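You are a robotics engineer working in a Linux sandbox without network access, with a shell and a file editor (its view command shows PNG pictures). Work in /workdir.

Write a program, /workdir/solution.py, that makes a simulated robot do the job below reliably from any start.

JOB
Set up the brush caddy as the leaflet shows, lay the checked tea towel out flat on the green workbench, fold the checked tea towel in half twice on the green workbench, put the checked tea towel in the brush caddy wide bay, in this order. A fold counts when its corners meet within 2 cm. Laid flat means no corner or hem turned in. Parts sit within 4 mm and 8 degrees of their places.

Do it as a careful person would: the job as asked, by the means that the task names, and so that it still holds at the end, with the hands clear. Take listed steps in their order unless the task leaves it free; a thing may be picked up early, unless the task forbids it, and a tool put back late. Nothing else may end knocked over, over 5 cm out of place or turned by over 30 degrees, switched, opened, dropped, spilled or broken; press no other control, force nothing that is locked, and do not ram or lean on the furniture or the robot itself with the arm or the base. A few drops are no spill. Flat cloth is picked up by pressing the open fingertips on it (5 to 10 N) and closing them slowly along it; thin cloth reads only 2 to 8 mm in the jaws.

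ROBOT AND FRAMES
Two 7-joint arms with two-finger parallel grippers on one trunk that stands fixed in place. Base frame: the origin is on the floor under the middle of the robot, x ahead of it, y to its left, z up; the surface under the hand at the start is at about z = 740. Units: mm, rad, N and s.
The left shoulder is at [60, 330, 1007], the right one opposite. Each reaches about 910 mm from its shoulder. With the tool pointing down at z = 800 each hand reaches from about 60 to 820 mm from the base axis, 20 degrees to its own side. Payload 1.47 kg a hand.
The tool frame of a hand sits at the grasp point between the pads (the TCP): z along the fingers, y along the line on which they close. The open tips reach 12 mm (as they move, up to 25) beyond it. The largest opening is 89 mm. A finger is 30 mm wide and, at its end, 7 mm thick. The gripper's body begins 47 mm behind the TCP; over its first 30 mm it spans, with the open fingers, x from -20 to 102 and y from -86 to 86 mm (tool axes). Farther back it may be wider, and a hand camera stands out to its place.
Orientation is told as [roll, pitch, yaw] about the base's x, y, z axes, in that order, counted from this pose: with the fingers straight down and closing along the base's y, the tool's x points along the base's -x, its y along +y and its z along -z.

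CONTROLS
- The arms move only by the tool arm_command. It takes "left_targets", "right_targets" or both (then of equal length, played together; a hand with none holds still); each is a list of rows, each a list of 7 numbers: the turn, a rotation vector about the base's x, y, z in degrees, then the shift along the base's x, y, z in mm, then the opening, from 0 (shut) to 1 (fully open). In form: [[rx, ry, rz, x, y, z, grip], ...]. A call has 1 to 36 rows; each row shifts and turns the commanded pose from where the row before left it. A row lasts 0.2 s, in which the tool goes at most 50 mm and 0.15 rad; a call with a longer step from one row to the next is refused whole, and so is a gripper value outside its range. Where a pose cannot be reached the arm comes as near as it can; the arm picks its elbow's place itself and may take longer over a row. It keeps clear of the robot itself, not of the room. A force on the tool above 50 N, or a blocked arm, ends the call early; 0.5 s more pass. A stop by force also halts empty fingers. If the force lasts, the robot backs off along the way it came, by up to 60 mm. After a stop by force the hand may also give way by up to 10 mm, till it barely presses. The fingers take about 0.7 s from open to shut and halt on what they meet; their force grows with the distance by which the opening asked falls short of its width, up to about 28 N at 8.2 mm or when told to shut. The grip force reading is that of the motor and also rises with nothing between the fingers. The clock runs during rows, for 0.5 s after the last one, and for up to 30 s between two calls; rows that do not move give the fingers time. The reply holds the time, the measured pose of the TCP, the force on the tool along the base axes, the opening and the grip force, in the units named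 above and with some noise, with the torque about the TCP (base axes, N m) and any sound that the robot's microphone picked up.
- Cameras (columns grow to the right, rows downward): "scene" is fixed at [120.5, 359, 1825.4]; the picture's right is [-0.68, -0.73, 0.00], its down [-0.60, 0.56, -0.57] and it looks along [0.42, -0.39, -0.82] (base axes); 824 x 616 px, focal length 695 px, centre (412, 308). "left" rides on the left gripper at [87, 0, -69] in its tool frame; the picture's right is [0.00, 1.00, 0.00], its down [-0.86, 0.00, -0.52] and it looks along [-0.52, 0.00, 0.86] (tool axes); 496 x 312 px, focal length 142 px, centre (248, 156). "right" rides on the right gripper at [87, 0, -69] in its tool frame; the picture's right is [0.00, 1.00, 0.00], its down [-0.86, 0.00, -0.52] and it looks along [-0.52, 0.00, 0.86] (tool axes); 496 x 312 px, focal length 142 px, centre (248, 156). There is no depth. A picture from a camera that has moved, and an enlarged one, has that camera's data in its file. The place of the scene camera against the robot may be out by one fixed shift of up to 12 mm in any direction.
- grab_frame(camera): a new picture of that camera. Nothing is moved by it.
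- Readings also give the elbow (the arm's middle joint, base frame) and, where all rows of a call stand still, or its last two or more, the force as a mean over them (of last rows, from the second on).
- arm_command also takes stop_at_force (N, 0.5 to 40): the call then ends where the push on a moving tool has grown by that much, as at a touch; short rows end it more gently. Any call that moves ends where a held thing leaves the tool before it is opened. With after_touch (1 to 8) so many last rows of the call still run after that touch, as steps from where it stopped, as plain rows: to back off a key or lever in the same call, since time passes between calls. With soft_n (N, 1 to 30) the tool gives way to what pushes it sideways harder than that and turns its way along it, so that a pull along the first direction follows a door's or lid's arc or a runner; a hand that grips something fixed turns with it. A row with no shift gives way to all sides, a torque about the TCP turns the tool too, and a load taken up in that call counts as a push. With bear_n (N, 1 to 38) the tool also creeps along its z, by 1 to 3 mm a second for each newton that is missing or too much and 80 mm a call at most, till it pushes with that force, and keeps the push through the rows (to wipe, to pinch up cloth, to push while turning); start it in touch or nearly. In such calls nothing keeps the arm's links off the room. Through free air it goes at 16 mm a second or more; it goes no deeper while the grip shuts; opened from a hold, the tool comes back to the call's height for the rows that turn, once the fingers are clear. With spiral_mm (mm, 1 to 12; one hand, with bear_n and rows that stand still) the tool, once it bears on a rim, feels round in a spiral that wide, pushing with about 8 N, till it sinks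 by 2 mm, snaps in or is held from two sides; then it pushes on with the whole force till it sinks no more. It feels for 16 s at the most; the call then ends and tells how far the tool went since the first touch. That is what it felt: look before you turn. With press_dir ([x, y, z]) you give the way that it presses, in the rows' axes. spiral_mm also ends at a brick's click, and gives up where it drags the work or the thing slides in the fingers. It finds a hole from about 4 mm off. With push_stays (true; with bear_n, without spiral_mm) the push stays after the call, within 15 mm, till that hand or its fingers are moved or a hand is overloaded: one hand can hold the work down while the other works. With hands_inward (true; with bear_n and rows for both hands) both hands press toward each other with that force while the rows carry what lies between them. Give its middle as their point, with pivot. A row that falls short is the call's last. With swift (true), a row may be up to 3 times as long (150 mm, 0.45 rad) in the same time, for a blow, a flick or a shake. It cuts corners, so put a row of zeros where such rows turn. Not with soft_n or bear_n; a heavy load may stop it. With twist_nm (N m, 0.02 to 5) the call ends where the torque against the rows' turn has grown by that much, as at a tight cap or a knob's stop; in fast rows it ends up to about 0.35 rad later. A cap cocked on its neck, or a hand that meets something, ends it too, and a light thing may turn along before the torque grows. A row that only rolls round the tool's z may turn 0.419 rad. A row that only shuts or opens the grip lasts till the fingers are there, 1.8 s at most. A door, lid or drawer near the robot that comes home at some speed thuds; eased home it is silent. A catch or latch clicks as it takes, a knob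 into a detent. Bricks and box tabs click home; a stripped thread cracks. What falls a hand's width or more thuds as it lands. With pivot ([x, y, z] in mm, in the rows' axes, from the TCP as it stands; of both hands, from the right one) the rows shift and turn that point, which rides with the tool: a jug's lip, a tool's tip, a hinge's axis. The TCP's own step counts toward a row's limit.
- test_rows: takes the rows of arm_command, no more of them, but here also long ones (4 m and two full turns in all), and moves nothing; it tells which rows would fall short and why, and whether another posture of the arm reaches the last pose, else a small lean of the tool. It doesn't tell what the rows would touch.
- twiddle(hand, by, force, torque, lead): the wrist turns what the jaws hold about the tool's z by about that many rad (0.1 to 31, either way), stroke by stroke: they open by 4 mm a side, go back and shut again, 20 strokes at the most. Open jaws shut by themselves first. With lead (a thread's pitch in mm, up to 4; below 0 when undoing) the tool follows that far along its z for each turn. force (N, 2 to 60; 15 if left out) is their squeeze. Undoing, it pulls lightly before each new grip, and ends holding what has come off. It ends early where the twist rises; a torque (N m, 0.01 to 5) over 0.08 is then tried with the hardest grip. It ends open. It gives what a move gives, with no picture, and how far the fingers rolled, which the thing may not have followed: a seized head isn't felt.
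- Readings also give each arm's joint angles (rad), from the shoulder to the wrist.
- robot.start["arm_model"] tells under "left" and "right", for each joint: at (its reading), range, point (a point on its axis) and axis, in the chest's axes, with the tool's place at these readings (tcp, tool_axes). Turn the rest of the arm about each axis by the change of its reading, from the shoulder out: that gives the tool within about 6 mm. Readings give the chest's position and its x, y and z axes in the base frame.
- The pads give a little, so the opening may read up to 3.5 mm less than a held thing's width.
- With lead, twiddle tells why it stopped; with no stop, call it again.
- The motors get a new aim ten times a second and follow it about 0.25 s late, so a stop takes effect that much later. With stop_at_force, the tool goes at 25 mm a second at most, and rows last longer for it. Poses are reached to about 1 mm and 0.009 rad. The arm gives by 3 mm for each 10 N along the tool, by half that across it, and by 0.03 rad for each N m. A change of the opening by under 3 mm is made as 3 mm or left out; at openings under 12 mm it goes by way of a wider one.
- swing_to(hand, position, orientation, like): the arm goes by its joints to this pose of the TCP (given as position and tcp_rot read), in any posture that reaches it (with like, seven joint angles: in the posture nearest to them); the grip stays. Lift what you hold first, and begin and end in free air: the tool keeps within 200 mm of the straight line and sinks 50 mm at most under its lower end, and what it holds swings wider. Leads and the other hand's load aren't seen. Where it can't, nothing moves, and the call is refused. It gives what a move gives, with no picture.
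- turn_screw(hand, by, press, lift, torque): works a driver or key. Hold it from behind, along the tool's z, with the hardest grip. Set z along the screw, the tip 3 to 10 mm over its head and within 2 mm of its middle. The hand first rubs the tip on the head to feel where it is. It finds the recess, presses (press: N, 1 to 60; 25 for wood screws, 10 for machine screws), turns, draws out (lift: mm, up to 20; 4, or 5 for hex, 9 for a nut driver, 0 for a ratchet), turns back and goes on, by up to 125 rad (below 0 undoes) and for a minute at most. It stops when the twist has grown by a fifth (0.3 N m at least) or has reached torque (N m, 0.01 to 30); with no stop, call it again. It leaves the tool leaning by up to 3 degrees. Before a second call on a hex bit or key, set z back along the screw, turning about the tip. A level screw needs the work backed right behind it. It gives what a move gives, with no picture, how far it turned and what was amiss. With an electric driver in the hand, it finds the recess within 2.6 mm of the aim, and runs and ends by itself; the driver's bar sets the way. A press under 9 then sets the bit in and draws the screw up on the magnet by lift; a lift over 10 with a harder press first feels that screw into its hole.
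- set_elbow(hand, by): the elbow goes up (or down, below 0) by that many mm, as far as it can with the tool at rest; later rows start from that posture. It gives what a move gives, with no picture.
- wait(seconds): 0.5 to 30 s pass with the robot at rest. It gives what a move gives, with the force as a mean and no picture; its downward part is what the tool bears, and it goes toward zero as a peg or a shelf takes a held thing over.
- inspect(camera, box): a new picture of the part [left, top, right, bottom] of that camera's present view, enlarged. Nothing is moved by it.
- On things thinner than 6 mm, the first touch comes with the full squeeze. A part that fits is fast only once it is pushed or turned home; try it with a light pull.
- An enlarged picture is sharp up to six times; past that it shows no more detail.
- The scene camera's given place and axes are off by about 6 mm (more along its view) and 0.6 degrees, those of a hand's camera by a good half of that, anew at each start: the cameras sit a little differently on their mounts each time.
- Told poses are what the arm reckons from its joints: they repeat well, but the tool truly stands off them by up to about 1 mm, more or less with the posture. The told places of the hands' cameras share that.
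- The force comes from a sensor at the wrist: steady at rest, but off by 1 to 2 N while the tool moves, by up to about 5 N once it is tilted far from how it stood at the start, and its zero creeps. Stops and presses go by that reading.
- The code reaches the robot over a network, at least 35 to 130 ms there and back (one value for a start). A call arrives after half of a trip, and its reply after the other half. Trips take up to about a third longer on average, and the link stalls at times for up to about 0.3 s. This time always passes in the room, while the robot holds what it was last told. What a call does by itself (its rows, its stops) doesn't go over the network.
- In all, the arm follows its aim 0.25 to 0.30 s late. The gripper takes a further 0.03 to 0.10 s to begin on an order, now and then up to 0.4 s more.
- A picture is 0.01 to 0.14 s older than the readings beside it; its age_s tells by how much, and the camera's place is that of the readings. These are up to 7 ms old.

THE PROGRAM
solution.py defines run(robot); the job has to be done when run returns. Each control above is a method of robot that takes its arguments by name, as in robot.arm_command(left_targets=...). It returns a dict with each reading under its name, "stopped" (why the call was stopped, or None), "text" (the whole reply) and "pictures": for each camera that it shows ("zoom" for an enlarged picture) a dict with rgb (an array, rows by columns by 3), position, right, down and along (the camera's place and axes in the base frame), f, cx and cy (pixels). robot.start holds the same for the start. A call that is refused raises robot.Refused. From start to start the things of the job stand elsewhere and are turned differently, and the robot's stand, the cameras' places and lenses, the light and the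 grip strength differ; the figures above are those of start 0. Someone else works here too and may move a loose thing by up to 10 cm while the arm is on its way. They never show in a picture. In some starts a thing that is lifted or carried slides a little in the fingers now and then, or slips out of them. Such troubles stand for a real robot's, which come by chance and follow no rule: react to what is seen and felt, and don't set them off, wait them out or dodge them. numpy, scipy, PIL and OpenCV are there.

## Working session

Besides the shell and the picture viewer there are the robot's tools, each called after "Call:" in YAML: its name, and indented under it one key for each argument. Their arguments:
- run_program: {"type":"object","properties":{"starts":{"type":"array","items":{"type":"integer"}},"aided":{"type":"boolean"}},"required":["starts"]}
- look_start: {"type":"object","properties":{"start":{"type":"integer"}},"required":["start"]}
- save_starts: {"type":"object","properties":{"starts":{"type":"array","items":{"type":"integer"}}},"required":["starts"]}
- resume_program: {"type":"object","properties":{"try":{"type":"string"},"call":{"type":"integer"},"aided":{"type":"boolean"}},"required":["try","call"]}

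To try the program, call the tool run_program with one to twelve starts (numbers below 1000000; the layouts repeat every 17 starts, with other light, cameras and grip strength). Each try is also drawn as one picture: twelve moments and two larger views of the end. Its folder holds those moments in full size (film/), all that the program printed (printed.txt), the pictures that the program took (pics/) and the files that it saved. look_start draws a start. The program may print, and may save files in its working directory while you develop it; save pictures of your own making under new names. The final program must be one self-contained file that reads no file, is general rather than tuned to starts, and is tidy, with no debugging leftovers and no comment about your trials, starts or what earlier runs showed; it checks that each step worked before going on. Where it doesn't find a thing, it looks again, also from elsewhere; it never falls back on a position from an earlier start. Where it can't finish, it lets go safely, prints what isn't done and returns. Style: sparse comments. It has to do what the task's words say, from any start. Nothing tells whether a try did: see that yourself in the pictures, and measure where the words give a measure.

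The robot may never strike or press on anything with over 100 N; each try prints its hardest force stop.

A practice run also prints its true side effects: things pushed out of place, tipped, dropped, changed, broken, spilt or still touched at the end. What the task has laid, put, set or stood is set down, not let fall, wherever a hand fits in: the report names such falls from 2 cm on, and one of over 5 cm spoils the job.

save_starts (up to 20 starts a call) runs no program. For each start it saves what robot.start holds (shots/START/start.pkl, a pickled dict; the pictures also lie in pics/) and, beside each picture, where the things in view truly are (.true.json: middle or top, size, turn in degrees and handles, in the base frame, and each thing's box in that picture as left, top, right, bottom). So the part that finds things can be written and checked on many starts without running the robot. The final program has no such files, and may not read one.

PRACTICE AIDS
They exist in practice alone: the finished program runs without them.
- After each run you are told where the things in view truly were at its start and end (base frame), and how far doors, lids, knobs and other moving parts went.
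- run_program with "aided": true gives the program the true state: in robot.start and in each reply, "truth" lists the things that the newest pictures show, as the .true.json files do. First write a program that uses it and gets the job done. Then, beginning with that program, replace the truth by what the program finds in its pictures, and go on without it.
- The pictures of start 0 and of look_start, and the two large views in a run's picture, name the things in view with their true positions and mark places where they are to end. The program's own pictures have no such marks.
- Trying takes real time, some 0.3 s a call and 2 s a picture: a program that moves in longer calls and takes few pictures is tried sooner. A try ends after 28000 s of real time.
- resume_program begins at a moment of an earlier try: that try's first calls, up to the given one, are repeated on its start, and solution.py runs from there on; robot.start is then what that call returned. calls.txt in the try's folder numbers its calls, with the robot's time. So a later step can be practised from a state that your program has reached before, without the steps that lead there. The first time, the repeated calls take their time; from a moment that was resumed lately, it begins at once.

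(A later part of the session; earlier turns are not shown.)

```bash
cd /workdir; cat src/55_assembly.py src/57_room.py
```

```text
# ---------------------------------------------------------------- setting up the caddy

TRIES = 10
# The leaflet's steps: a part, the place of its foot in the caddy and how deep it goes in.
STEPS = ([(tube, (Caddy.PEGS, v, Caddy.FLOOR), 14) for tube, v in zip(TUBES, Caddy.ROW)]
         + [(brush, (Caddy.PEGS, v, Caddy.PEG_TOP), 61) for brush, v in zip(BRUSHES, Caddy.ROW)]
         + [(STICK, (Caddy.HOLES, v, Caddy.FLOOR), 20) for v in Caddy.ROW]
         + [(HANDLE, (Caddy.SLOT, 0, Caddy.FLOOR), 33)])


def shift_between(old, new):
    """The level motion (p, R) that takes a thing to where it is seen now."""
    swing = new.yaw - old.yaw if isinstance(old, Flat) else 0 if old.upright else heading(new.axis) - heading(old.axis)
    R = turn(UP, swing)
    a, b = (thing.point([0, 0, 0]) if isinstance(thing, Flat) else thing.head if thing.upright else thing.centre
            for thing in (old, new))
    return at(b - R @ a, 0), R


def shifted(pose, motion):
    return motion[0] + motion[1] @ pose[0], motion[1] @ pose[1]


class Assembly:
    def __init__(self, scene):
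        self.scene, self.hands = scene, list(scene.rig.hands.values())
        self.done = []
        self.load = None

    def seat(self, step):
        return step[0].standing(self.scene.caddy, step[1])

    def parts(self, but=None):
        return [self.seat(step) for step in self.done if step is not but] + [part for part in self.scene.loose if part is not but]

    def blocks(self, but=None):
        return self.scene.blocks(self.parts(but))

    def clear_view(self, view, thing, but):
        """The view less the other parts that stand in front of a thing."""
        distance = norm((thing.centre - view.eye)[:2])
        return view.without([part.hull() for part in self.parts(but) if 8 < norm((part.centre - thing.centre)[:2])
                             and norm((part.centre - view.eye)[:2]) < distance + 10])

    def take_stock(self):
        scene = self.scene
        space = scene.survey()
        kinds = [step[0] for step in STEPS if step not in self.done]
        scene.loose = []
        for kind in dict.fromkeys(kinds):
            scene.loose += scene.find_parts(space, kind, kinds.count(kind), self.parts())
        return len(scene.loose) == len(kinds)

    def holds(self, hand, part):
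        return part.width - 4.5 < hand.opening < part.width + 3

    def pick(self, move):
        """Grips a part where a close look shows it."""
        hand, part = self.scene.use(move.hand), move.part
        hand.grip = part.width + SPARE
        carry(hand, (move.pick[0] + HOVER * UP, move.pick[1]), self.blocks())
        TRUTH["tag"] = "pick"  # DEV
        view = self.clear_view(close_view(hand, part.hull()), part, part)
        if isinstance(part, Handle):
            seen, sure = part.fitted([view], 3.0, 1.0, 0.3)
        else:
            seen, sure = part.fitted([view], 7.0, 1.0, 0.3, (35 * (part.upright and part.length > 100), 0))
        log("PICK", part.name, sure, seen.centre - part.centre, seen.axis * 100, true_miss(seen))  # DEV
        note(kind="pick", part=part, seen=seen)  # DEV
        if sure < 0.2:
            if not self.scene.is_doubted(part):
                self.scene.doubted.append(part.centre)
                raise Failed(f"the {part.name} is no longer there")
            seen = part
        p, R = shifted(move.pick, shift_between(part, seen))
        hand.move((p + 32 * UP, R))
        if hand.move(p, stop_at_force=4):
            hand.move(p + HOVER * UP)
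            raise Failed(f"something is in the way of the {part.name}")
        hand.set_grip(max(part.width - 9, 0))
        if not self.holds(hand, part):
            self.let_go(hand, part)
            raise Failed(f"the fingers missed the {part.name}")
        self.load = move, (p, R)
        hand.move(p + HOVER * UP, speed=20)

    def let_go(self, hand, part):
        hand.set_grip(part.width + SPARE, 2)
        self.load = None
        hand.move(hand.p + HOVER * UP, speed=25)

    def put_back(self):
        move, (p, R) = self.load
        if self.holds(move.hand, move.part):
            carry(move.hand, (p + HOVER * UP, R), self.blocks(move.part), move.load())
            move.hand.move(p - 3 * UP, stop_at_force=8 if isinstance(move.part, Handle) else 3)
        self.let_go(move.hand, move.part)

    def pass_rim(self, hand, p):
        """Eases the handle past the rim; where an end lands on it, tries again a little toward the other end."""
        along, rim = at(direction(self.scene.caddy.yaw + 90), 0), p[2] + Caddy.RIM - Caddy.FLOOR
        step, free = 0.0, hand.moment
        for attempt in range(1, 11):
            for depth in (3, 6, 9):
                landed = hand.move(at(hand.p, rim - depth), speed=1.5, stop_at_force=2.5) or norm(hand.moment - free) > 0.1
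                log("MOMENT", depth, (hand.moment - free) * 100)  # DEV
                if landed:
                    break
            else:
                return
            on_jaws = hand.p[2] > rim + 7.5
            hand.shift(-0.8 * UP)
            pressed = hand.moment
            hand.shift(4 * UP)
            lever = np.cross(UP, pressed - hand.moment) @ along
            log("RIM", hand.p - p, pressed - hand.moment, lever)  # DEV
            if on_jaws:
                hand.shift(np.cross(UP, along) * 1.5 * attempt * (-1) ** attempt)
            else:
                step = -np.sign(lever) * (0.8 if lever * step > 0 else 1.4)
                hand.shift(step * along)

    def foot_error(self, hand, rod, view):
        """How far the foot of a held rod, whose height is known, has swung aside in the fingers."""
        points, tangents, signs = rod.contours(view, (0, 0), rod)
        pads, closing = hand.p + 14 * hand.R[:, 2], hand.R[:, 1]

        def moved(points, x):
            return pads + (points - pads) @ turn(closing, x[0]).T + x[1] * closing + x[2] * np.cross(closing, UP) + x[3] * UP

        fits = [refine([view], lambda x, _: (moved(points, x), tangents, signs), [tilt, 0, 0, 0], [4, 2, 1.5, 0.7], (4, 3, 1.8, 1.2))
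                for tilt in (0, -4, 4)]
        x, share = max(fits, key=lambda fit: fit[1] - 0.004 * abs(fit[0][0]))
        log("FOOT", x, share, moved(rod.foot, x) - rod.foot)  # DEV
        return at(moved(rod.foot, x) - rod.foot, 0) * (share > 0.5)

    def put(self, move, depth):
        hand, scene, held = move.hand, self.scene, move.part
        planned, slid = scene.caddy, 0.0
        carry(hand, (move.place[0] + (max(depth, 14) + SPARE + 4) * UP, move.place[1]), self.blocks(held), move.load())
        for attempt in range(5):
            if not self.holds(hand, held):
                raise Failed(f"the {held.name} slipped out")
            TRUTH["tag"] = "put"  # DEV
            now = move.carried().moved(-slid * UP, np.eye(3))
            view = close_view(hand, move.goal.hull() * [1, 1, 0] + (BENCH + 25) * UP, 65)
            caddy, share = scene.caddy.fitted([view.without([part.hull() for part in self.parts(held) + [now]])], 3.0, 0.6, 0.3)
            log("PUT", held.name, share, caddy.xy - scene.caddy.xy, caddy.yaw - scene.caddy.yaw, true_miss(now))  # DEV
            note(kind="put", caddy=caddy, before=scene.caddy, nominal=now)  # DEV
            if share < 0.3:
                raise Failed("the caddy is no longer there")
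            scene.caddy = caddy
            p, R = shifted(move.place, shift_between(planned, caddy))
            if attempt and isinstance(held, Rod):
                p -= self.foot_error(hand, now, view) + (0, 0, 2, -2, 0)[attempt] * np.cross(R[:, 1], UP)
            hand.move((at(p, min(hand.p[2], p[2] + depth + 10)), R))
            if isinstance(held, Handle):
                self.pass_rim(hand, p + slid * UP)
            if depth:
                hand.move(at(hand.p, p[2] + depth - 5), speed=2.5, stop_at_force=7) or hand.move(at(hand.p, p[2] - 6), stop_at_force=7)
            else:
                hand.move(p - 6 * UP, stop_at_force=3)
            log("SHORT", hand.p - p)  # DEV
            if depth and hand.p[2] - p[2] > 5:
                stuck = hand.p[2] - p[2] > depth - (13 if isinstance(held, Handle) else 2)
                if not stuck or attempt == 4:
                    hand.play([hand.row()] * 4, bear_n=10, press_dir=[0, 0, -1], **({"spiral_mm": 4} if stuck else {}))
                    log("PRESS", hand.p - p)  # DEV
            short = hand.p[2] - p[2]
            if short < (max(depth - 4, 10) if isinstance(held, Rod) else 6):
                self.let_go(hand, held)
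                return move.goal.moved(*shift_between(planned, caddy))
            if isinstance(held, Handle) and short < 20:
                hand.move(at(hand.p, p[2] + depth + 20), speed=15)
                break
            slid = float(np.clip(short - depth, 0, 12))
            hand.move(at(hand.p, p[2] + depth + slid + 6))
        raise Failed(f"the {held.name} does not go in")

    def is_home(self, hand, handle):
        """Presses on the handle's top, near each end, and feels whether it is down on the floor."""
        hand.grip = 0
        for _ in range(2):
            proud = []
            for u in (32, -32):
                p = handle.point([u, 0, 90 + TIP])
                R = tool(handle.yaw + 180 * (abs(wrap(handle.yaw - hand.yaw)) > 90))
                p, R = hand.leaning(p, R, p - TIP * UP, 70)
                carry(hand, (p + 25 * UP, R), self.blocks())
                hand.move(p - 6 * UP, stop_at_force=6)
                proud.append(hand.p[2] - p[2])
                hand.move(p + 70 * UP)
            log("PROUD", np.array(proud))  # DEV
            if max(proud) < 4.5:
                return True
        return False

    def moves(self, part, step):
        """A way to its seat: straight there, or else by way of the bay, where it can be gripped anew."""
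        caddy, blocks, seat, depth = self.scene.caddy, self.blocks(part), self.seat(step), step[2]
        direct = plan_move(self.hands, part, seat, depth, blocks)
        if direct or isinstance(part, Handle):
            return direct and (direct.cost, direct, depth)
        middle = caddy.point([Caddy.BAY, 0, Caddy.FLOOR])
        rests = [part.placed(middle + part.length / 2 * UP)]
        for yaw in (180, 270, 90, 225, 135) if not part.upright else ():
            axis = at(direction(caddy.yaw + yaw), 0)
            rests.append(part.placed(middle + part.radius * UP - (70 - part.length / 2) * axis, axis))
        for rest in rests:
            first = plan_move(self.hands, part, rest, 0, blocks)
            second = first and plan_move(self.hands, rest, seat, depth, blocks)
            if second:
                return 10 + first.cost + second.cost, first, 0
        return None

    def seated(self, views, step):
        seat = self.seat(step)
        views = [self.clear_view(view, seat, step) for view in views]
        if isinstance(seat, Handle):
            seen, sure = seat.fitted(views, 2.0, 1.0, 4.0)
        else:
            seen, sure = seat.fitted(views, 3.0, 4.0, 4.0, (step[2] * (not seat.bore), 0))
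        log("CHECK", seat.name, sure, seen.centre - seat.centre, seen.axis * 100, true_miss(seat))  # DEV
        note(kind="check", seat=seat, seen=seen)  # DEV
        return sure > 0.2 and norm(seen.centre - seat.centre) < 7 and abs(seen.centre[2] - seat.centre[2]) < 4

    def look_over(self, steps):
        """Keeps as done those of the steps whose parts are seen in their seats."""
        scene, views = self.scene, []
        hand, target = scene.use(scene.rig.right), scene.caddy.point([85, 0, 70])
        TRUTH["tag"] = "over"  # DEV
        for ahead in (-60, 90):
            look_down(hand, target + at(direction(scene.caddy.yaw) * ahead, 0), 300, hand.bearing(target) + 180)
            views.append(close_view(hand, scene.caddy.point(grid([30, 155], [-100, 100], [8, 120])), 10))
        self.done = steps
        scene.caddy = scene.caddy.fitted([view.without([part.hull() for part in self.parts()]) for view in views], 4.0, 1.5, 0.5)[0]
        self.done = [step for step in steps if self.seated(views, step)]

    def do(self, step):
        scene = self.scene
        for _ in range(3):
            ways = [way for way in (self.moves(part, step) for part in scene.loose if part.name == step[0].name) if way]
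            if not ways:
                raise Failed(f"no {step[0].name} is in sight and in reach")
            _, move, depth = min(ways, key=lambda way: way[0])
            log("MOVE", step[0].name, move.hand.side, move.cost, depth)  # DEV
            self.pick(move)
            rest = self.put(move, depth)
            scene.loose.remove(move.part)
            if isinstance(rest, Handle) and not self.is_home(move.hand, rest):
                raise Failed("the handle does not sit right")
            if depth:
                self.done.append(step)
                TRUTH["tag"] = "check"  # DEV
                if not self.seated([close_view(move.hand, self.seat(step).hull())], step):
                    self.look_over(self.done)
                if step not in self.done:
                    raise Failed(f"the {step[0].name} does not sit right")
                return
            scene.loose.append(rest)
        raise Failed(f"the {step[0].name} cannot be brought to its place")

    def run(self):
        """Returns the names of the parts that are not in place."""
        tried = []
        for attempt in range(TRIES):
            try:
                if self.load:
                    self.put_back()
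                if not self.take_stock():
                    if tried:
                        self.look_over(tried)
                    if not self.take_stock() and attempt < TRIES - 3:
                        raise Failed("not all parts are in sight")
                for step in STEPS:
                    if step not in self.done:
                        tried += [step] * (step not in tried)
                        self.do(step)
                self.look_over(self.done)
                if len(self.done) == len(STEPS):
                    break
            except Failed as trouble:
                log("TROUBLE", trouble)  # DEV
                print(f"Looking again: {trouble}.")
        return [step[0].name for step in STEPS if step not in self.done]


# ---------------------------------------------------------------- making room

class Room:
    """Slides the caddy and the board to the left, to make room for the towel, and back again."""
    SIDE = -190.0
    # Where each is gripped, the tool's yaw against its own and the width between the fingers.
    HOLDS = {"caddy": ((-153, 0, 14 + TIP), 90, 4), "board": ((-50, 14, 16 + TIP), 180, 34)}

    def __init__(self, scene):
        self.scene = scene
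        self.moved = dict.fromkeys(self.HOLDS, 0.0)

    def find(self, name):
        scene = self.scene
        for _ in range(3):
            thing, hand = getattr(scene, name), scene.use(scene.rig.right)
            if thing:
                look_down(hand, thing.point([0, 0, 0]), 330, hand.bearing(thing.xy) + 180)
                view = close_view(hand, thing.point(grid([-155, 155], [-80, 80], 20)), 20)
                seen, share = thing.fitted([view], 8.0, 2.0, 0.5)
                log("ROOM", name, share, seen.xy, seen.yaw, seen.xy - thing.xy)  # DEV
                if share > 0.28:
                    setattr(scene, name, seen)
                    return seen
            scene.survey()
        raise Failed(f"the {name} is not to be seen")

    def slide(self, name, thing, by):
        local, yaw, width = self.HOLDS[name]
        p = thing.point(local)
        poses = [(hand, tool(thing.yaw + yaw + flip)) for hand in self.scene.rig.hands.values() for flip in (0, 180)]
        others = np.array([b for other in self.scene.furniture() if other is not thing for b in other.blocks()]
                          + [block(self.scene.caddy.point([95, 0, 0]), (55, 95), BENCH + 155, self.scene.caddy.yaw)])
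        poses = [(hand, R) for hand, R in poses if abs(wrap(split_pose(R)[1] - hand.bearing(p))) > 35
                 and all(hand.reaches(p + shift, R) for shift in ([0, by, 0], [0, by, 150], [0, 0, 150], [0, 0, 0]))]
        if not poses:
            raise Failed(f"the {name} is out of reach")
        hand, R = max(poses, key=lambda pose: min(clearance(p + gripper(width + 20) @ pose[1].T, others), 30)
                      - abs(norm(p[:2] - pose[0].chain.shoulder[:2]) - 450) / 20)
        self.scene.use(hand).move(hand.leaning(at(hand.p, max(hand.p[2], CRUISE)), hand.R, hand.p), grip=width + 20)
        hand.travel(*hand.leaning(at(p, CRUISE), R, p))
        hand.move((p + 40 * UP, R))
        if not hand.move(p, stop_at_force=4):
            hand.set_grip(max(width - 9, 0))
            if width - 4 < hand.opening < width + 4:
                hand.shift([0, by, 0], speed=12)
                self.moved[name] += hand.p[1] - p[1]
                thing.xy = thing.xy + (hand.p - p)[:2]
            hand.set_grip(width + 20, 2)
        hand.move(hand.p + 50 * UP, hand.leaning(at(hand.p, CRUISE), R, hand.p))

    def arrange(self, wanted):
        for name in self.HOLDS:
            for _ in range(4):
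                thing = self.find(name)
                by = wanted(name, thing)
                if abs(by) < 12:
                    break
                self.slide(name, thing, by)
            else:
                raise Failed(f"the {name} does not move")

    def make(self):
        def wanted(name, thing):
            u, v, du, dv, _ = thing.SOLID[0]
            ys = thing.point(grid([-du, du], [-dv, dv], 0))[:, 1]
            return max(min(self.SIDE + 50 * (name == "caddy") - ys.min(), self.scene.left_edge - 8 - ys.max()), 0)

        self.arrange(wanted)

    def restore(self):
        self.arrange(lambda name, thing: -self.moved[name])
```

```bash
cd /workdir; cat seats.py; python3 seats.py 079; grep -h CHECK runs/079_start7/log.txt runs/079_start8/log.txt runs/079_start13/log.txt runs/079_start14/log.txt | cut -c1-140; grep -n "front" src/45_scene.py src/40_vantage.py src/30_seen.py
```

```text
import devlib,sys,glob,numpy as np
def offs(T):
    T={**{t['name']+str(i if 'paste' in t['name'] else ''):t for i,t in enumerate(T)}}
    if 'brush caddy' not in T: return None
    c=T['brush caddy']; a=np.radians(c['yaw']); R=np.array([[np.cos(a),np.sin(a)],[-np.sin(a),np.cos(a)]]); out=[]
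    for k,t in T.items():
        if any(w in k for w in('tube','stencil','paste','handle')):
            u,v=R@(np.array(t['centre'][:2])-c['centre'][:2]); U=125 if 'paste' in k else 46 if 'handle' in k else 76
            V=0 if 'handle' in k else np.clip(round(v/60),-1,1)*60
            out.append('%s %.1f/%s'%(k[0]+k.split()[1][0],np.hypot(u-U,v-V),t.get('tilt')))
    return ' '.join(sorted(out,key=lambda s:s[1]+s[0]))
for d in sorted(glob.glob('runs/'+sys.argv[1]+'*')):
    V=devlib.views(d); print(d)
    o=[i for i,v in enumerate(V) if v['tag']=='over' and v['truth']]
    for v in ([V[o[0]]] if o else [])+[V[-1]]: print('   ',v['tag'],offs(v['truth']))
runs/079_start0
    over ch 0.6/0 bs 1.8/0 ps 1.8/0 ps 0.9/0 ps 1.7/0 rs 0.9/0 ys 0.9/0 bt 0.3/180 rt 0.1/0 yt 0.1/0
    close ch 0.6/0 bs 1.8/0 ps 1.8/0 ps 1.0/0 ps 2.4/0 rs 0.9/0 ys 1.3/0 bt 0.9/180 rt 0.1/0 yt 0.1/0
runs/079_start1
    over ch 0.6/0 bs 1.5/0 ps 0.6/0 ps 0.6/0 ps 1.0/0 rs 1.0/0 ys 1.5/0 bt 0.3/180 rt 0.1/0 yt 0.1/0
    over ch 0.6/0 bs 0.3/0 ps 0.9/0 ps 1.0/0 ps 0.9/0 rs 1.3/0 ys 2.0/0 bt 1.3/180 rt 0.9/0 yt 1.4/0
runs/079_start10
    over ch 0.4/0 bs 0.7/0 ps 1.6/0 ps 1.1/0 ps 1.3/0 rs 1.6/0 ys 1.0/0 bt 0.3/0 rt 0.4/0 yt 0.4/180
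    over ch 0.4/0 bs 0.7/0 ps 1.6/0 ps 0.4/0 ps 1.3/0 rs 1.4/0 ys 0.4/0 bt 0.3/0 rt 0.4/0 yt 0.4/180
runs/079_start13
    over ch 0.6/0 bs 0.3/0 ps 2.1/0 ps 0.6/0 ps 1.3/0 rs 1.1/0 ys 2.0/0 bt 0.3/0 rt 0.9/0 yt 1.0/0
    close ch 0.4/0 bs 0.9/0 ps 2.6/0 ps 2.0/0 ps 2.7/0 rs 2.1/0 ys 3.0/0 bt 1.5/0 rt 0.1/0 yt 0.1/0
runs/079_start14
    over ch 0.8/0 bs 3.2/0 ps 0.8/0 ps 1.0/0 ps 1.2/0 rs 0.4/0 ys 1.2/0 bt 0.6/0 rt 1.4/0 yt 0.4/0
    close ch 0.8/0 bs 2.6/0 ps 0.7/0 ps 1.0/0 ps 2.1/0 rs 0.4/0 ys 1.4/0 bt 1.1/0 rt 0.4/0 yt 0.4/0
runs/079_start15
    over ch 0.2/0 bs 1.9/0 ps 3.4/0 ps 2.9/0 ps 1.0/0 rs 2.1/0 ys 1.6/0 bt 0.9/0 rt 1.6/0 yt 0.7/0
    over ch 0.8/0 bs 1.4/0 ps 1.4/0 ps 1.9/0 ps 1.5/0 rs 0.4/0 ys 0.9/0 bt 0.6/0 rt 0.9/0 yt 0.4/0
runs/079_start2
    over ch 1.2/0 bs 1.8/0 ps 1.6/0 ps 0.7/0 ps 1.1/0 rs 1.6/0 ys 2.2/0 bt 0.6/180 rt 0.4/0 yt 0.4/0
    over ch 0.2/0 bs 1.8/0 ps 1.6/0 ps 1.5/0 ps 1.1/0 rs 1.8/0 ys 2.2/0 bt 0.6/180 rt 1.1/0 yt 0.4/0
runs/079_start3
    over ch 1.1/0 bs 0.7/0 ps 2.5/0 ps 2.6/0 ps 2.3/0 rs 1.1/0 ys 1.0/0 bt 1.3/0 rt 0.6/0 yt 0.7/0
    over ch 1.0/0 bs 1.6/0 ps 1.1/0 ps 1.1/0 ps 1.3/0 rs 1.6/0 ys 1.3/0 bt 0.3/0 rt 0.4/0 yt 0.4/0
runs/079_start4
    over ch 0.6/0 bs 1.0/0 ps 0.6/0 ps 0.8/0 ps 1.8/0 rs 1.2/0 ys 1.1/0 bt 0.1/0 rt 1.2/0 yt 0.1/0
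    over ch 1.1/0 bs 1.0/0 ps 0.6/0 ps 0.9/0 ps 1.8/0 rs 2.0/0 ys 1.1/0 bt 0.1/0 rt 1.2/0 yt 0.1/0
runs/079_start6
    over ch 0.9/0 bs 0.6/0 ps 2.4/0 ps 1.6/0 ps 1.4/0 rs 0.6/0 ys 0.4/0 bt 1.3/0 rt 0.4/0 yt 0.4/0
    over ch 0.2/0 bs 0.4/0 ps 1.9/0 ps 0.8/0 ps 2.3/0 rs 1.1/0 ys 1.2/0 bt 1.2/0 rt 1.1/0 yt 1.2/0
runs/079_start7
    over ch 1.2/0 bs 1.2/0 ps 1.3/0 ps 0.8/0 ps 1.3/0 rs 4.7/0 ys 1.2/0 bt 0.3/0 rt 0.7/0 yt 1.0/0
    over ch 1.2/0 bs 1.0/0 ps 1.1/0 ps 1.3/0 ps 0.2/0 rs 4.8/0 ys 2.1/0 bt 1.0/0 rt 1.2/0 yt 1.0/0
runs/079_start8
    over ch 0.8/0 bs 2.1/0 ps 1.9/0 ps 0.8/0 ps 1.7/0 rs 3.4/0 ys 4.0/0 bt 1.1/180 rt 0.9/0 yt 0.4/0
    over ch 0.9/0 bs 3.1/0 ps 2.1/0 ps 1.7/0 ps 1.7/0 rs 3.4/0 ys 4.0/0 bt 1.1/180 rt 0.4/0 yt 0.4/0
CHECK blue tube 0.9 [2.0, 0.1, -0.3] [0.5, -0.1, 100.0] miss [-1.1, -0.6, 1.2] tilt 0 yaw 32.0
CHECK yellow tube 0.99 [1.6, 1.5, -0.1] [0.5, 0.1, 100.0] miss [-0.3, -1.8, 1.1] tilt 0 yaw 29.0
CHECK red tube 0.93 [0.6, 0.4, -0.3] [0.2, 0.4, 100.0] miss [1.2, -0.4, 1.5] tilt 0 yaw -49.0
CHECK blue brush 0.57 [1.8, -1.1, 1.9] [1.6, -1.2, 100.0] miss [0.1, -0.7, 1.9] tilt 0 yaw -103.0
CHECK yellow brush 0.52 [1.3, -0.6, 1.5] [1.1, -1.4, 100.0] miss [1.0, -1.2, 2.1] tilt 0 yaw -118.0
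CHECK red brush 0.54 [0.1, -0.2, 1.9] [1.0, 0.7, 100.0] miss [1.8, 0.1, 0.9] tilt 0 yaw -88.0
CHECK paste stick 0.62 [-0.2, -0.1, -1.7] [0.9, -0.4, 100.0] miss [1.0, -0.6, 1.8] tilt 0 yaw -116.0
CHECK paste stick 0.81 [-0.0, 0.2, -2.5] [-0.6, 1.2, 100.0] miss [-0.8, 1.0, 1.3] tilt 0 yaw 93.0
CHECK paste stick 0.86 [-1.1, 0.1, -2.1] [-1.7, 3.9, 99.9] miss [0.3, 0.1, -0.0] tilt 0 yaw 17.0
CHECK handle 0.77 [-1.1, -0.2, -5.5] [0.0, 0.0, 100.0] miss [-1.8, -0.5, 0.0] tilt 0 yaw 179.0
CHECK blue tube 0.59 [0.0, 0.1, 0.5] [-0.4, 0.1, 100.0] miss [-0.4, 0.1, 0.1] tilt 0 yaw 33.0
CHECK yellow tube 0.55 [0.1, 0.3, 1.0] [-1.0, 0.1, 100.0] miss [-0.4, -0.6, 0.1] tilt 0 yaw 30.0
CHECK red tube 0.59 [-0.6, -0.1, 1.5] [-1.0, 0.3, 100.0] miss [0.6, 0.6, 0.1] tilt 0 yaw -48.0
CHECK blue brush 0.56 [-0.3, 0.8, 0.4] [-0.4, -0.7, 100.0] miss [0.6, -0.9, 0.6] tilt 0 yaw -102.0
CHECK yellow brush 0.51 [-1.6, -2.9, 0.6] [-0.7, 5.7, 99.8] miss [0.6, -0.6, 0.6] tilt 0 yaw -118.0
CHECK red brush 0.66 [-4.8, -0.3, -0.6] [-0.4, 0.4, 100.0] miss [4.6, 0.6, -0.4] tilt 0 yaw -87.0
CHECK paste stick 0.4 [-1.0, -0.6, -1.5] [-0.9, -1.7, 100.0] miss [1.0, 1.1, 0.6] tilt 0 yaw -116.0
CHECK paste stick 0.38 [-0.8, -1.1, -0.5] [-0.2, -1.0, 100.0] miss [1.0, 1.4, 0.6] tilt 0 yaw 93.0
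CHECK paste stick 0.58 [-1.2, -0.6, -0.5] [-0.7, 1.0, 100.0] miss [1.0, 0.6, -0.4] tilt 0 yaw 18.0
CHECK handle 0.64 [-0.7, -1.0, 0.7] [0.0, 0.0, 100.0] miss [0.9, 0.4, 0.0] tilt 0 yaw 179.0
CHECK blue tube 0.56 [0.0, 0.1, 0.6] [-0.4, 0.0, 100.0] miss [-0.6, -0.2, -0.5] tilt 0 yaw 33.0
CHECK yellow tube 0.57 [-0.0, 0.4, 0.6] [-0.6, 0.3, 100.0] miss [-0.6, -0.9, -0.5] tilt 0 yaw 30.0
CHECK red tube 0.55 [-0.5, 0.1, 0.7] [-1.1, 0.1, 100.0] miss [0.4, 0.4, -0.5] tilt 0 yaw -48.0
CHECK blue brush 0.52 [-0.4, 0.9, -0.2] [-0.3, -0.4, 100.0] miss [0.4, -1.2, -0.0] tilt 0 yaw -102.0
CHECK yellow brush 0.59 [-1.1, 1.2, -0.8] [-1.1, -0.0, 100.0] miss [0.4, -0.9, -0.0] tilt 0 yaw -118.0
CHECK red brush 0.62 [-4.7, -0.2, -0.8] [-0.3, 0.6, 100.0] miss [4.4, 0.4, -1.0] tilt 0 yaw -87.0
CHECK paste stick 0.36 [-0.8, -0.4, -1.7] [-1.8, -1.9, 100.0] miss [0.8, 0.8, -0.0] tilt 0 yaw -116.0
CHECK paste stick 0.39 [-0.7, -0.9, -0.9] [-0.2, -1.4, 100.0] miss [0.8, 1.1, -0.0] tilt 0 yaw 93.0
CHECK paste stick 0.58 [-1.0, -0.5, -0.7] [-0.9, 0.7, 100.0] miss [0.8, 0.4, -1.0] tilt 0 yaw 18.0
CHECK handle 0.67 [-0.7, -0.8, -0.4] [0.0, 0.0, 100.0] miss [0.7, 0.1, 0.0] tilt 0 yaw 179.0
CHECK blue tube 0.79 [-0.4, 1.8, -0.4] [-0.5, -0.2, 100.0] miss [0.9, 1.3, 0.4] tilt 180 yaw -145.0
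CHECK yellow tube 0.98 [0.2, -0.1, -0.6] [-0.6, -0.3, 100.0] miss [-1.1, 1.6, 0.5] tilt 0 yaw -14.0
CHECK red tube 0.97 [0.6, -0.3, -1.3] [-0.6, -0.1, 100.0] miss [-0.3, 0.9, 0.2] tilt 0 yaw 136.0
CHECK blue brush 0.53 [0.7, -0.2, -0.1] [-1.4, 1.4, 100.0] miss [0.1, -0.1, -0.4] tilt 0 yaw -105.0
CHECK yellow brush 0.49 [0.2, 1.7, 0.9] [-0.3, -0.9, 100.0] miss [1.8, -2.0, -0.7] tilt 0 yaw -120.0
CHECK red brush 0.54 [-1.8, -0.4, 1.3] [1.0, 0.3, 100.0] miss [3.0, 2.4, -0.8] tilt 0 yaw -74.0
CHECK paste stick 0.55 [-0.3, 2.8, -1.5] [0.2, -0.8, 100.0] miss [-0.0, -0.4, -0.8] tilt 0 yaw 81.0
CHECK paste stick 0.76 [-0.8, -0.4, -1.6] [-0.7, 3.7, 99.9] miss [0.8, 0.9, -1.4] tilt 0 yaw -85.0
CHECK paste stick 0.57 [-0.2, 0.9, -1.6] [-1.0, 2.7, 100.0] miss [-0.2, -0.1, -1.5] tilt 0 yaw -165.0
CHECK handle 0.9 [-1.4, 0.1, -8.5] [0.0, 0.0, 100.0] miss [-1.3, 0.6, 0.0] tilt 0 yaw -176.0
CHECK blue tube 0.55 [-0.3, 0.6, -0.4] [0.2, 0.1, 100.0] miss [0.5, 0.0, -1.8] tilt 180 yaw -144.0
CHECK yellow tube 0.59 [0.3, 0.1, -0.7] [-0.4, 0.9, 100.0] miss [0.4, 0.9, -1.8] tilt 0 yaw -14.0
CHECK red tube 0.55 [1.0, 0.7, -0.9] [-0.5, 0.6, 100.0] miss [-0.8, 0.9, -1.8] tilt 0 yaw 136.0
CHECK blue brush 0.56 [0.1, 2.0, -0.8] [-0.2, -0.4, 100.0] miss [-0.5, -1.0, -2.3] tilt 0 yaw -105.0
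CHECK yellow brush 0.6 [-0.2, 1.3, 0.7] [-0.9, 3.4, 99.9] miss [1.4, -3.1, -2.3] tilt 0 yaw -120.0
CHECK red brush 0.57 [-2.8, -1.0, -1.6] [-0.1, 0.7, 100.0] miss [3.2, 1.9, -2.3] tilt 0 yaw -74.0
CHECK paste stick 0.32 [-0.0, 1.6, -2.1] [-0.4, -0.4, 100.0] miss [-0.3, -0.9, -2.3] tilt 0 yaw 81.0
CHECK paste stick 0.36 [-1.1, -0.3, -1.0] [-0.0, -2.0, 100.0] miss [1.6, 1.0, -2.3] tilt 0 yaw -85.0
CHECK paste stick 0.57 [0.7, 0.3, -1.3] [-1.9, 0.4, 100.0] miss [0.5, -0.0, -2.3] tilt 0 yaw -165.0
CHECK handle 0.64 [0.9, -0.2, -3.4] [0.0, 0.0, 100.0] miss [-0.6, 0.9, 0.0] tilt 0 yaw -176.0
CHECK blue tube 0.53 [-0.7, 0.8, -1.5] [0.0, 0.6, 100.0] miss [0.6, -0.4, -2.0] tilt 180 yaw -144.0
CHECK yellow tube 0.54 [0.3, 0.4, -2.0] [-0.5, 1.0, 100.0] miss [0.5, 0.6, -2.0] tilt 0 yaw -14.0
CHECK red tube 0.57 [1.3, 1.0, -2.4] [-0.2, 0.5, 100.0] miss [-0.6, 0.6, -2.0] tilt 0 yaw 136.0
CHECK blue brush 0.54 [-0.1, 2.5, -0.9] [-0.2, -0.5, 100.0] miss [-0.4, -1.4, -2.5] tilt 0 yaw -105.0
CHECK yellow brush 0.56 [-0.6, 1.8, 0.4] [-0.4, 2.8, 100.0] miss [1.5, -3.4, -2.5] tilt 0 yaw -120.0
CHECK red brush 0.56 [-2.4, -0.5, -1.9] [-0.2, 0.7, 100.0] miss [3.4, 1.6, -2.5] tilt 0 yaw -74.0
CHECK paste stick 0.34 [-0.3, 1.5, -3.1] [-0.4, -0.2, 100.0] miss [-0.1, -1.3, -2.5] tilt 0 yaw 81.0
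CHECK paste stick 0.38 [-1.2, -0.3, -2.3] [0.2, -1.5, 100.0] miss [1.7, 0.7, -2.5] tilt 0 yaw -85.0
CHECK paste stick 0.63 [0.7, 0.2, -2.8] [-0.8, 1.0, 100.0] miss [0.6, -0.3, -2.5] tilt 0 yaw -165.0
CHECK handle 0.66 [1.4, 0.4, -4.6] [0.0, 0.0, 100.0] miss [-0.5, 0.5, 0.0] tilt 0 yaw -176.0
CHECK handle 0.81 [1.1, -1.4, -2.9] [0.0, 0.0, 100.0] miss [-1.1, 1.2, 0.0] tilt 0 yaw -176.0
CHECK blue tube 0.57 [-0.5, 0.9, -1.4] [0.4, 0.5, 100.0] miss [0.7, -0.9, -2.4] tilt 180 yaw -144.0
CHECK yellow tube 0.56 [0.5, 0.5, -1.5] [-0.5, 0.9, 100.0] miss [-0.5, 0.2, -2.4] tilt 0 yaw -14.0
CHECK red tube 0.54 [1.3, 1.1, -1.5] [-0.6, 0.5, 100.0] miss [-0.6, -0.7, -2.4] tilt 0 yaw 136.0
CHECK blue brush 0.58 [0.1, 2.4, -1.2] [-0.4, -0.0, 100.0] miss [-0.3, -1.9, -2.9] tilt 0 yaw -105.0
CHECK yellow brush 0.53 [-0.2, 2.1, 0.8] [-0.9, 2.3, 100.0] miss [0.5, -3.8, -2.9] tilt 0 yaw -120.0
CHECK red brush 0.57 [-2.5, -0.3, -1.4] [0.2, 0.6, 100.0] miss [3.4, 1.3, -2.9] tilt 0 yaw -74.0
CHECK paste stick 0.32 [-0.2, 1.6, -2.6] [0.4, 0.0, 100.0] miss [0.0, -1.8, -2.9] tilt 0 yaw 81.0
CHECK paste stick 0.37 [-0.9, -0.3, -1.5] [-0.3, -1.1, 100.0] miss [1.9, 0.3, -2.9] tilt 0 yaw -85.0
CHECK paste stick 0.61 [1.0, 0.8, -1.2] [-1.6, 0.4, 100.0] miss [0.7, -0.5, -2.9] tilt 0 yaw -164.0
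CHECK handle 0.51 [1.2, -1.9, 0.6] [0.0, 0.0, 100.0] miss [-0.6, -0.9, 0.0] tilt 0 yaw -176.0
CHECK blue tube 0.92 [0.9, 0.1, 0.3] [-0.2, -0.3, 100.0] miss [-1.2, -0.2, 1.0] tilt 0 yaw 179.0
CHECK yellow tube 0.94 [0.5, -0.5, -0.5] [-0.3, -0.4, 100.0] miss [-0.6, 0.2, 1.1] tilt 0 yaw -62.0
CHECK red tube 0.99 [-0.1, -0.8, -0.5] [-0.3, 0.2, 100.0] miss [-1.0, -0.4, 1.1] tilt 0 yaw 45.0
CHECK blue brush 0.39 [1.2, 0.5, 1.8] [0.7, 0.4, 100.0] miss [-0.2, -0.2, 0.6] tilt 0 yaw -75.0
CHECK yellow brush 0.53 [-0.8, -1.2, -0.8] [-3.1, 2.5, 99.9] miss [1.5, -0.5, 0.5] tilt 0 yaw -105.0
CHECK red brush 0.37 [0.4, 0.8, -1.3] [-3.1, -3.3, 99.9] miss [0.9, -0.3, 0.5] tilt 0 yaw -60.0
CHECK paste stick 0.91 [0.6, 0.8, -1.8] [-2.7, -7.6, 99.7] miss [0.1, -0.6, 0.6] tilt 0 yaw 164.0
CHECK paste stick 0.89 [0.3, 2.6, -1.5] [-1.0, -7.9, 99.7] miss [0.3, -1.6, 0.5] tilt 0 yaw 101.0
CHECK paste stick 0.87 [-0.3, -0.2, -1.2] [-0.9, -7.0, 99.7] miss [0.7, 1.3, 0.4] tilt 0 yaw -127.0
CHECK handle 0.96 [-1.0, -0.1, 2.4] [0.0, 0.0, 100.0] miss [-0.7, -0.1, 0.0] tilt 0 yaw 177.0
CHECK blue tube 0.61 [0.5, 0.2, 1.0] [-0.6, -0.2, 100.0] miss [-0.0, -0.2, 0.5] tilt 0 yaw 179.0
CHECK yellow tube 0.48 [0.3, 0.3, 1.1] [-0.2, -0.5, 100.0] miss [-1.0, -0.3, 0.5] tilt 0 yaw -62.0
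CHECK red tube 0.57 [0.3, -0.0, 1.5] [-0.1, -0.2, 100.0] miss [-0.9, -0.4, 0.5] tilt 0 yaw 45.0
CHECK blue brush 0.57 [0.2, 0.1, -0.9] [-0.2, -1.1, 100.0] miss [-0.0, -0.2, -0.0] tilt 0 yaw -75.0
CHECK yellow brush 0.55 [-2.2, 1.4, 0.8] [-0.3, -1.9, 100.0] miss [2.0, -0.3, -0.0] tilt 0 yaw -105.0
CHECK red brush 0.6 [-0.6, 0.3, -0.2] [-0.9, -1.5, 100.0] miss [1.1, -0.4, -0.0] tilt 0 yaw -60.0
CHECK paste stick 0.56 [0.4, 0.1, -0.4] [-1.0, 0.7, 100.0] miss [0.3, -0.3, -0.0] tilt 0 yaw 164.0
CHECK paste stick 0.47 [-0.1, 1.3, 0.7] [-0.8, 1.2, 100.0] miss [0.4, -1.4, -0.0] tilt 0 yaw 101.0
CHECK paste stick 0.49 [0.0, -1.9, 1.3] [-0.3, 1.8, 100.0] miss [0.5, 1.5, -0.0] tilt 0 yaw -127.0
CHECK handle 0.6 [0.8, -0.7, -3.1] [0.0, 0.0, 100.0] miss [-0.4, -0.3, 0.0] tilt 0 yaw 177.0
CHECK blue tube 0.99 [0.5, 0.4, -0.5] [-0.7, -0.1, 100.0] miss [-2.2, -0.5, 0.8] tilt 0 yaw 163.0
CHECK yellow tube 0.96 [-0.6, -0.5, -0.4] [-0.2, 0.1, 100.0] miss [-0.9, 0.7, 0.8] tilt 0 yaw 30.0
CHECK red tube 0.91 [0.1, 0.2, -0.8] [-0.9, 0.4, 100.0] miss [-1.4, 0.1, 0.6] tilt 0 yaw 88.0
CHECK blue brush 0.65 [-1.1, -1.1, 1.3] [0.5, 0.7, 100.0] miss [1.4, 1.9, 0.1] tilt 0 yaw -91.0
CHECK yellow brush 0.62 [2.9, -1.0, -0.3] [-3.5, 0.1, 99.9] miss [-1.2, 0.6, 0.0] tilt 0 yaw -121.0
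CHECK red brush 0.58 [1.7, 0.0, -1.4] [-4.3, 0.1, 99.9] miss [-1.3, -0.8, 0.0] tilt 0 yaw -106.0
CHECK paste stick 0.95 [-0.1, 0.5, 1.1] [2.4, -3.1, 99.9] miss [0.1, 0.8, 0.3] tilt 0 yaw 71.0
CHECK paste stick 0.72 [0.7, 1.2, -1.9] [-0.7, 4.5, 99.9] miss [-0.3, -0.7, 0.2] tilt 0 yaw 179.0
CHECK paste stick 0.57 [1.0, 0.1, -1.9] [-2.6, 5.5, 99.8] miss [-0.8, 0.2, 0.0] tilt 0 yaw 120.0
CHECK handle 0.84 [1.1, 0.0, -2.4] [0.0, 0.0, 100.0] miss [-2.0, -0.8, 0.0] tilt 0 yaw -176.0
CHECK blue tube 0.57 [0.7, -0.0, 1.7] [-0.3, 0.5, 100.0] miss [-1.5, -0.3, -0.1] tilt 0 yaw 163.0
CHECK yellow tube 0.55 [-0.1, -0.4, 1.0] [-0.0, 0.3, 100.0] miss [-0.6, -0.5, -0.1] tilt 0 yaw 30.0
CHECK red tube 0.61 [0.2, -0.2, 1.6] [-0.3, 0.1, 100.0] miss [-0.8, 0.2, -0.1] tilt 0 yaw 88.0
CHECK blue brush 0.55 [-2.0, -2.1, -0.3] [-0.7, 0.3, 100.0] miss [1.5, 1.7, -0.6] tilt 0 yaw -91.0
CHECK yellow brush 0.6 [0.3, -0.5, -0.3] [0.0, -0.6, 100.0] miss [-0.6, 0.5, -0.6] tilt 0 yaw -121.0
CHECK red brush 0.65 [-0.3, 0.5, 0.0] [0.1, -0.1, 100.0] miss [-0.8, -0.8, -0.6] tilt 0 yaw -106.0
CHECK paste stick 0.28 [-0.2, 0.4, -1.3] [-0.4, 1.0, 100.0] miss [-0.5, -1.2, -0.6] tilt 0 yaw 71.0
CHECK paste stick 0.35 [0.5, 1.3, -0.5] [-0.5, -1.9, 100.0] miss [-0.6, -1.4, -0.6] tilt 0 yaw 179.0
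CHECK paste stick 0.59 [0.3, 0.2, 0.7] [0.7, 0.5, 100.0] miss [-0.7, -0.7, -0.6] tilt 0 yaw 120.0
CHECK handle 0.69 [0.7, -0.6, -0.5] [0.0, 0.0, 100.0] miss [-1.5, -0.6, 0.0] tilt 0 yaw -176.0
src/45_scene.py:10:        self.front = self.left_edge = None
src/45_scene.py:70:        """Finds the bench's front and left edges; returns the space over it."""
src/45_scene.py:75:        self.front, self.left_edge = np.percentile(x, 0.3) + 1, np.percentile(y, 99.7) - 3
src/45_scene.py:76:        log("BENCH", self.front, self.left_edge)  # DEV
src/45_scene.py:77:        return space.within((space.xy[..., 0] > self.front) & (space.xy[..., 1] < self.left_edge))
```

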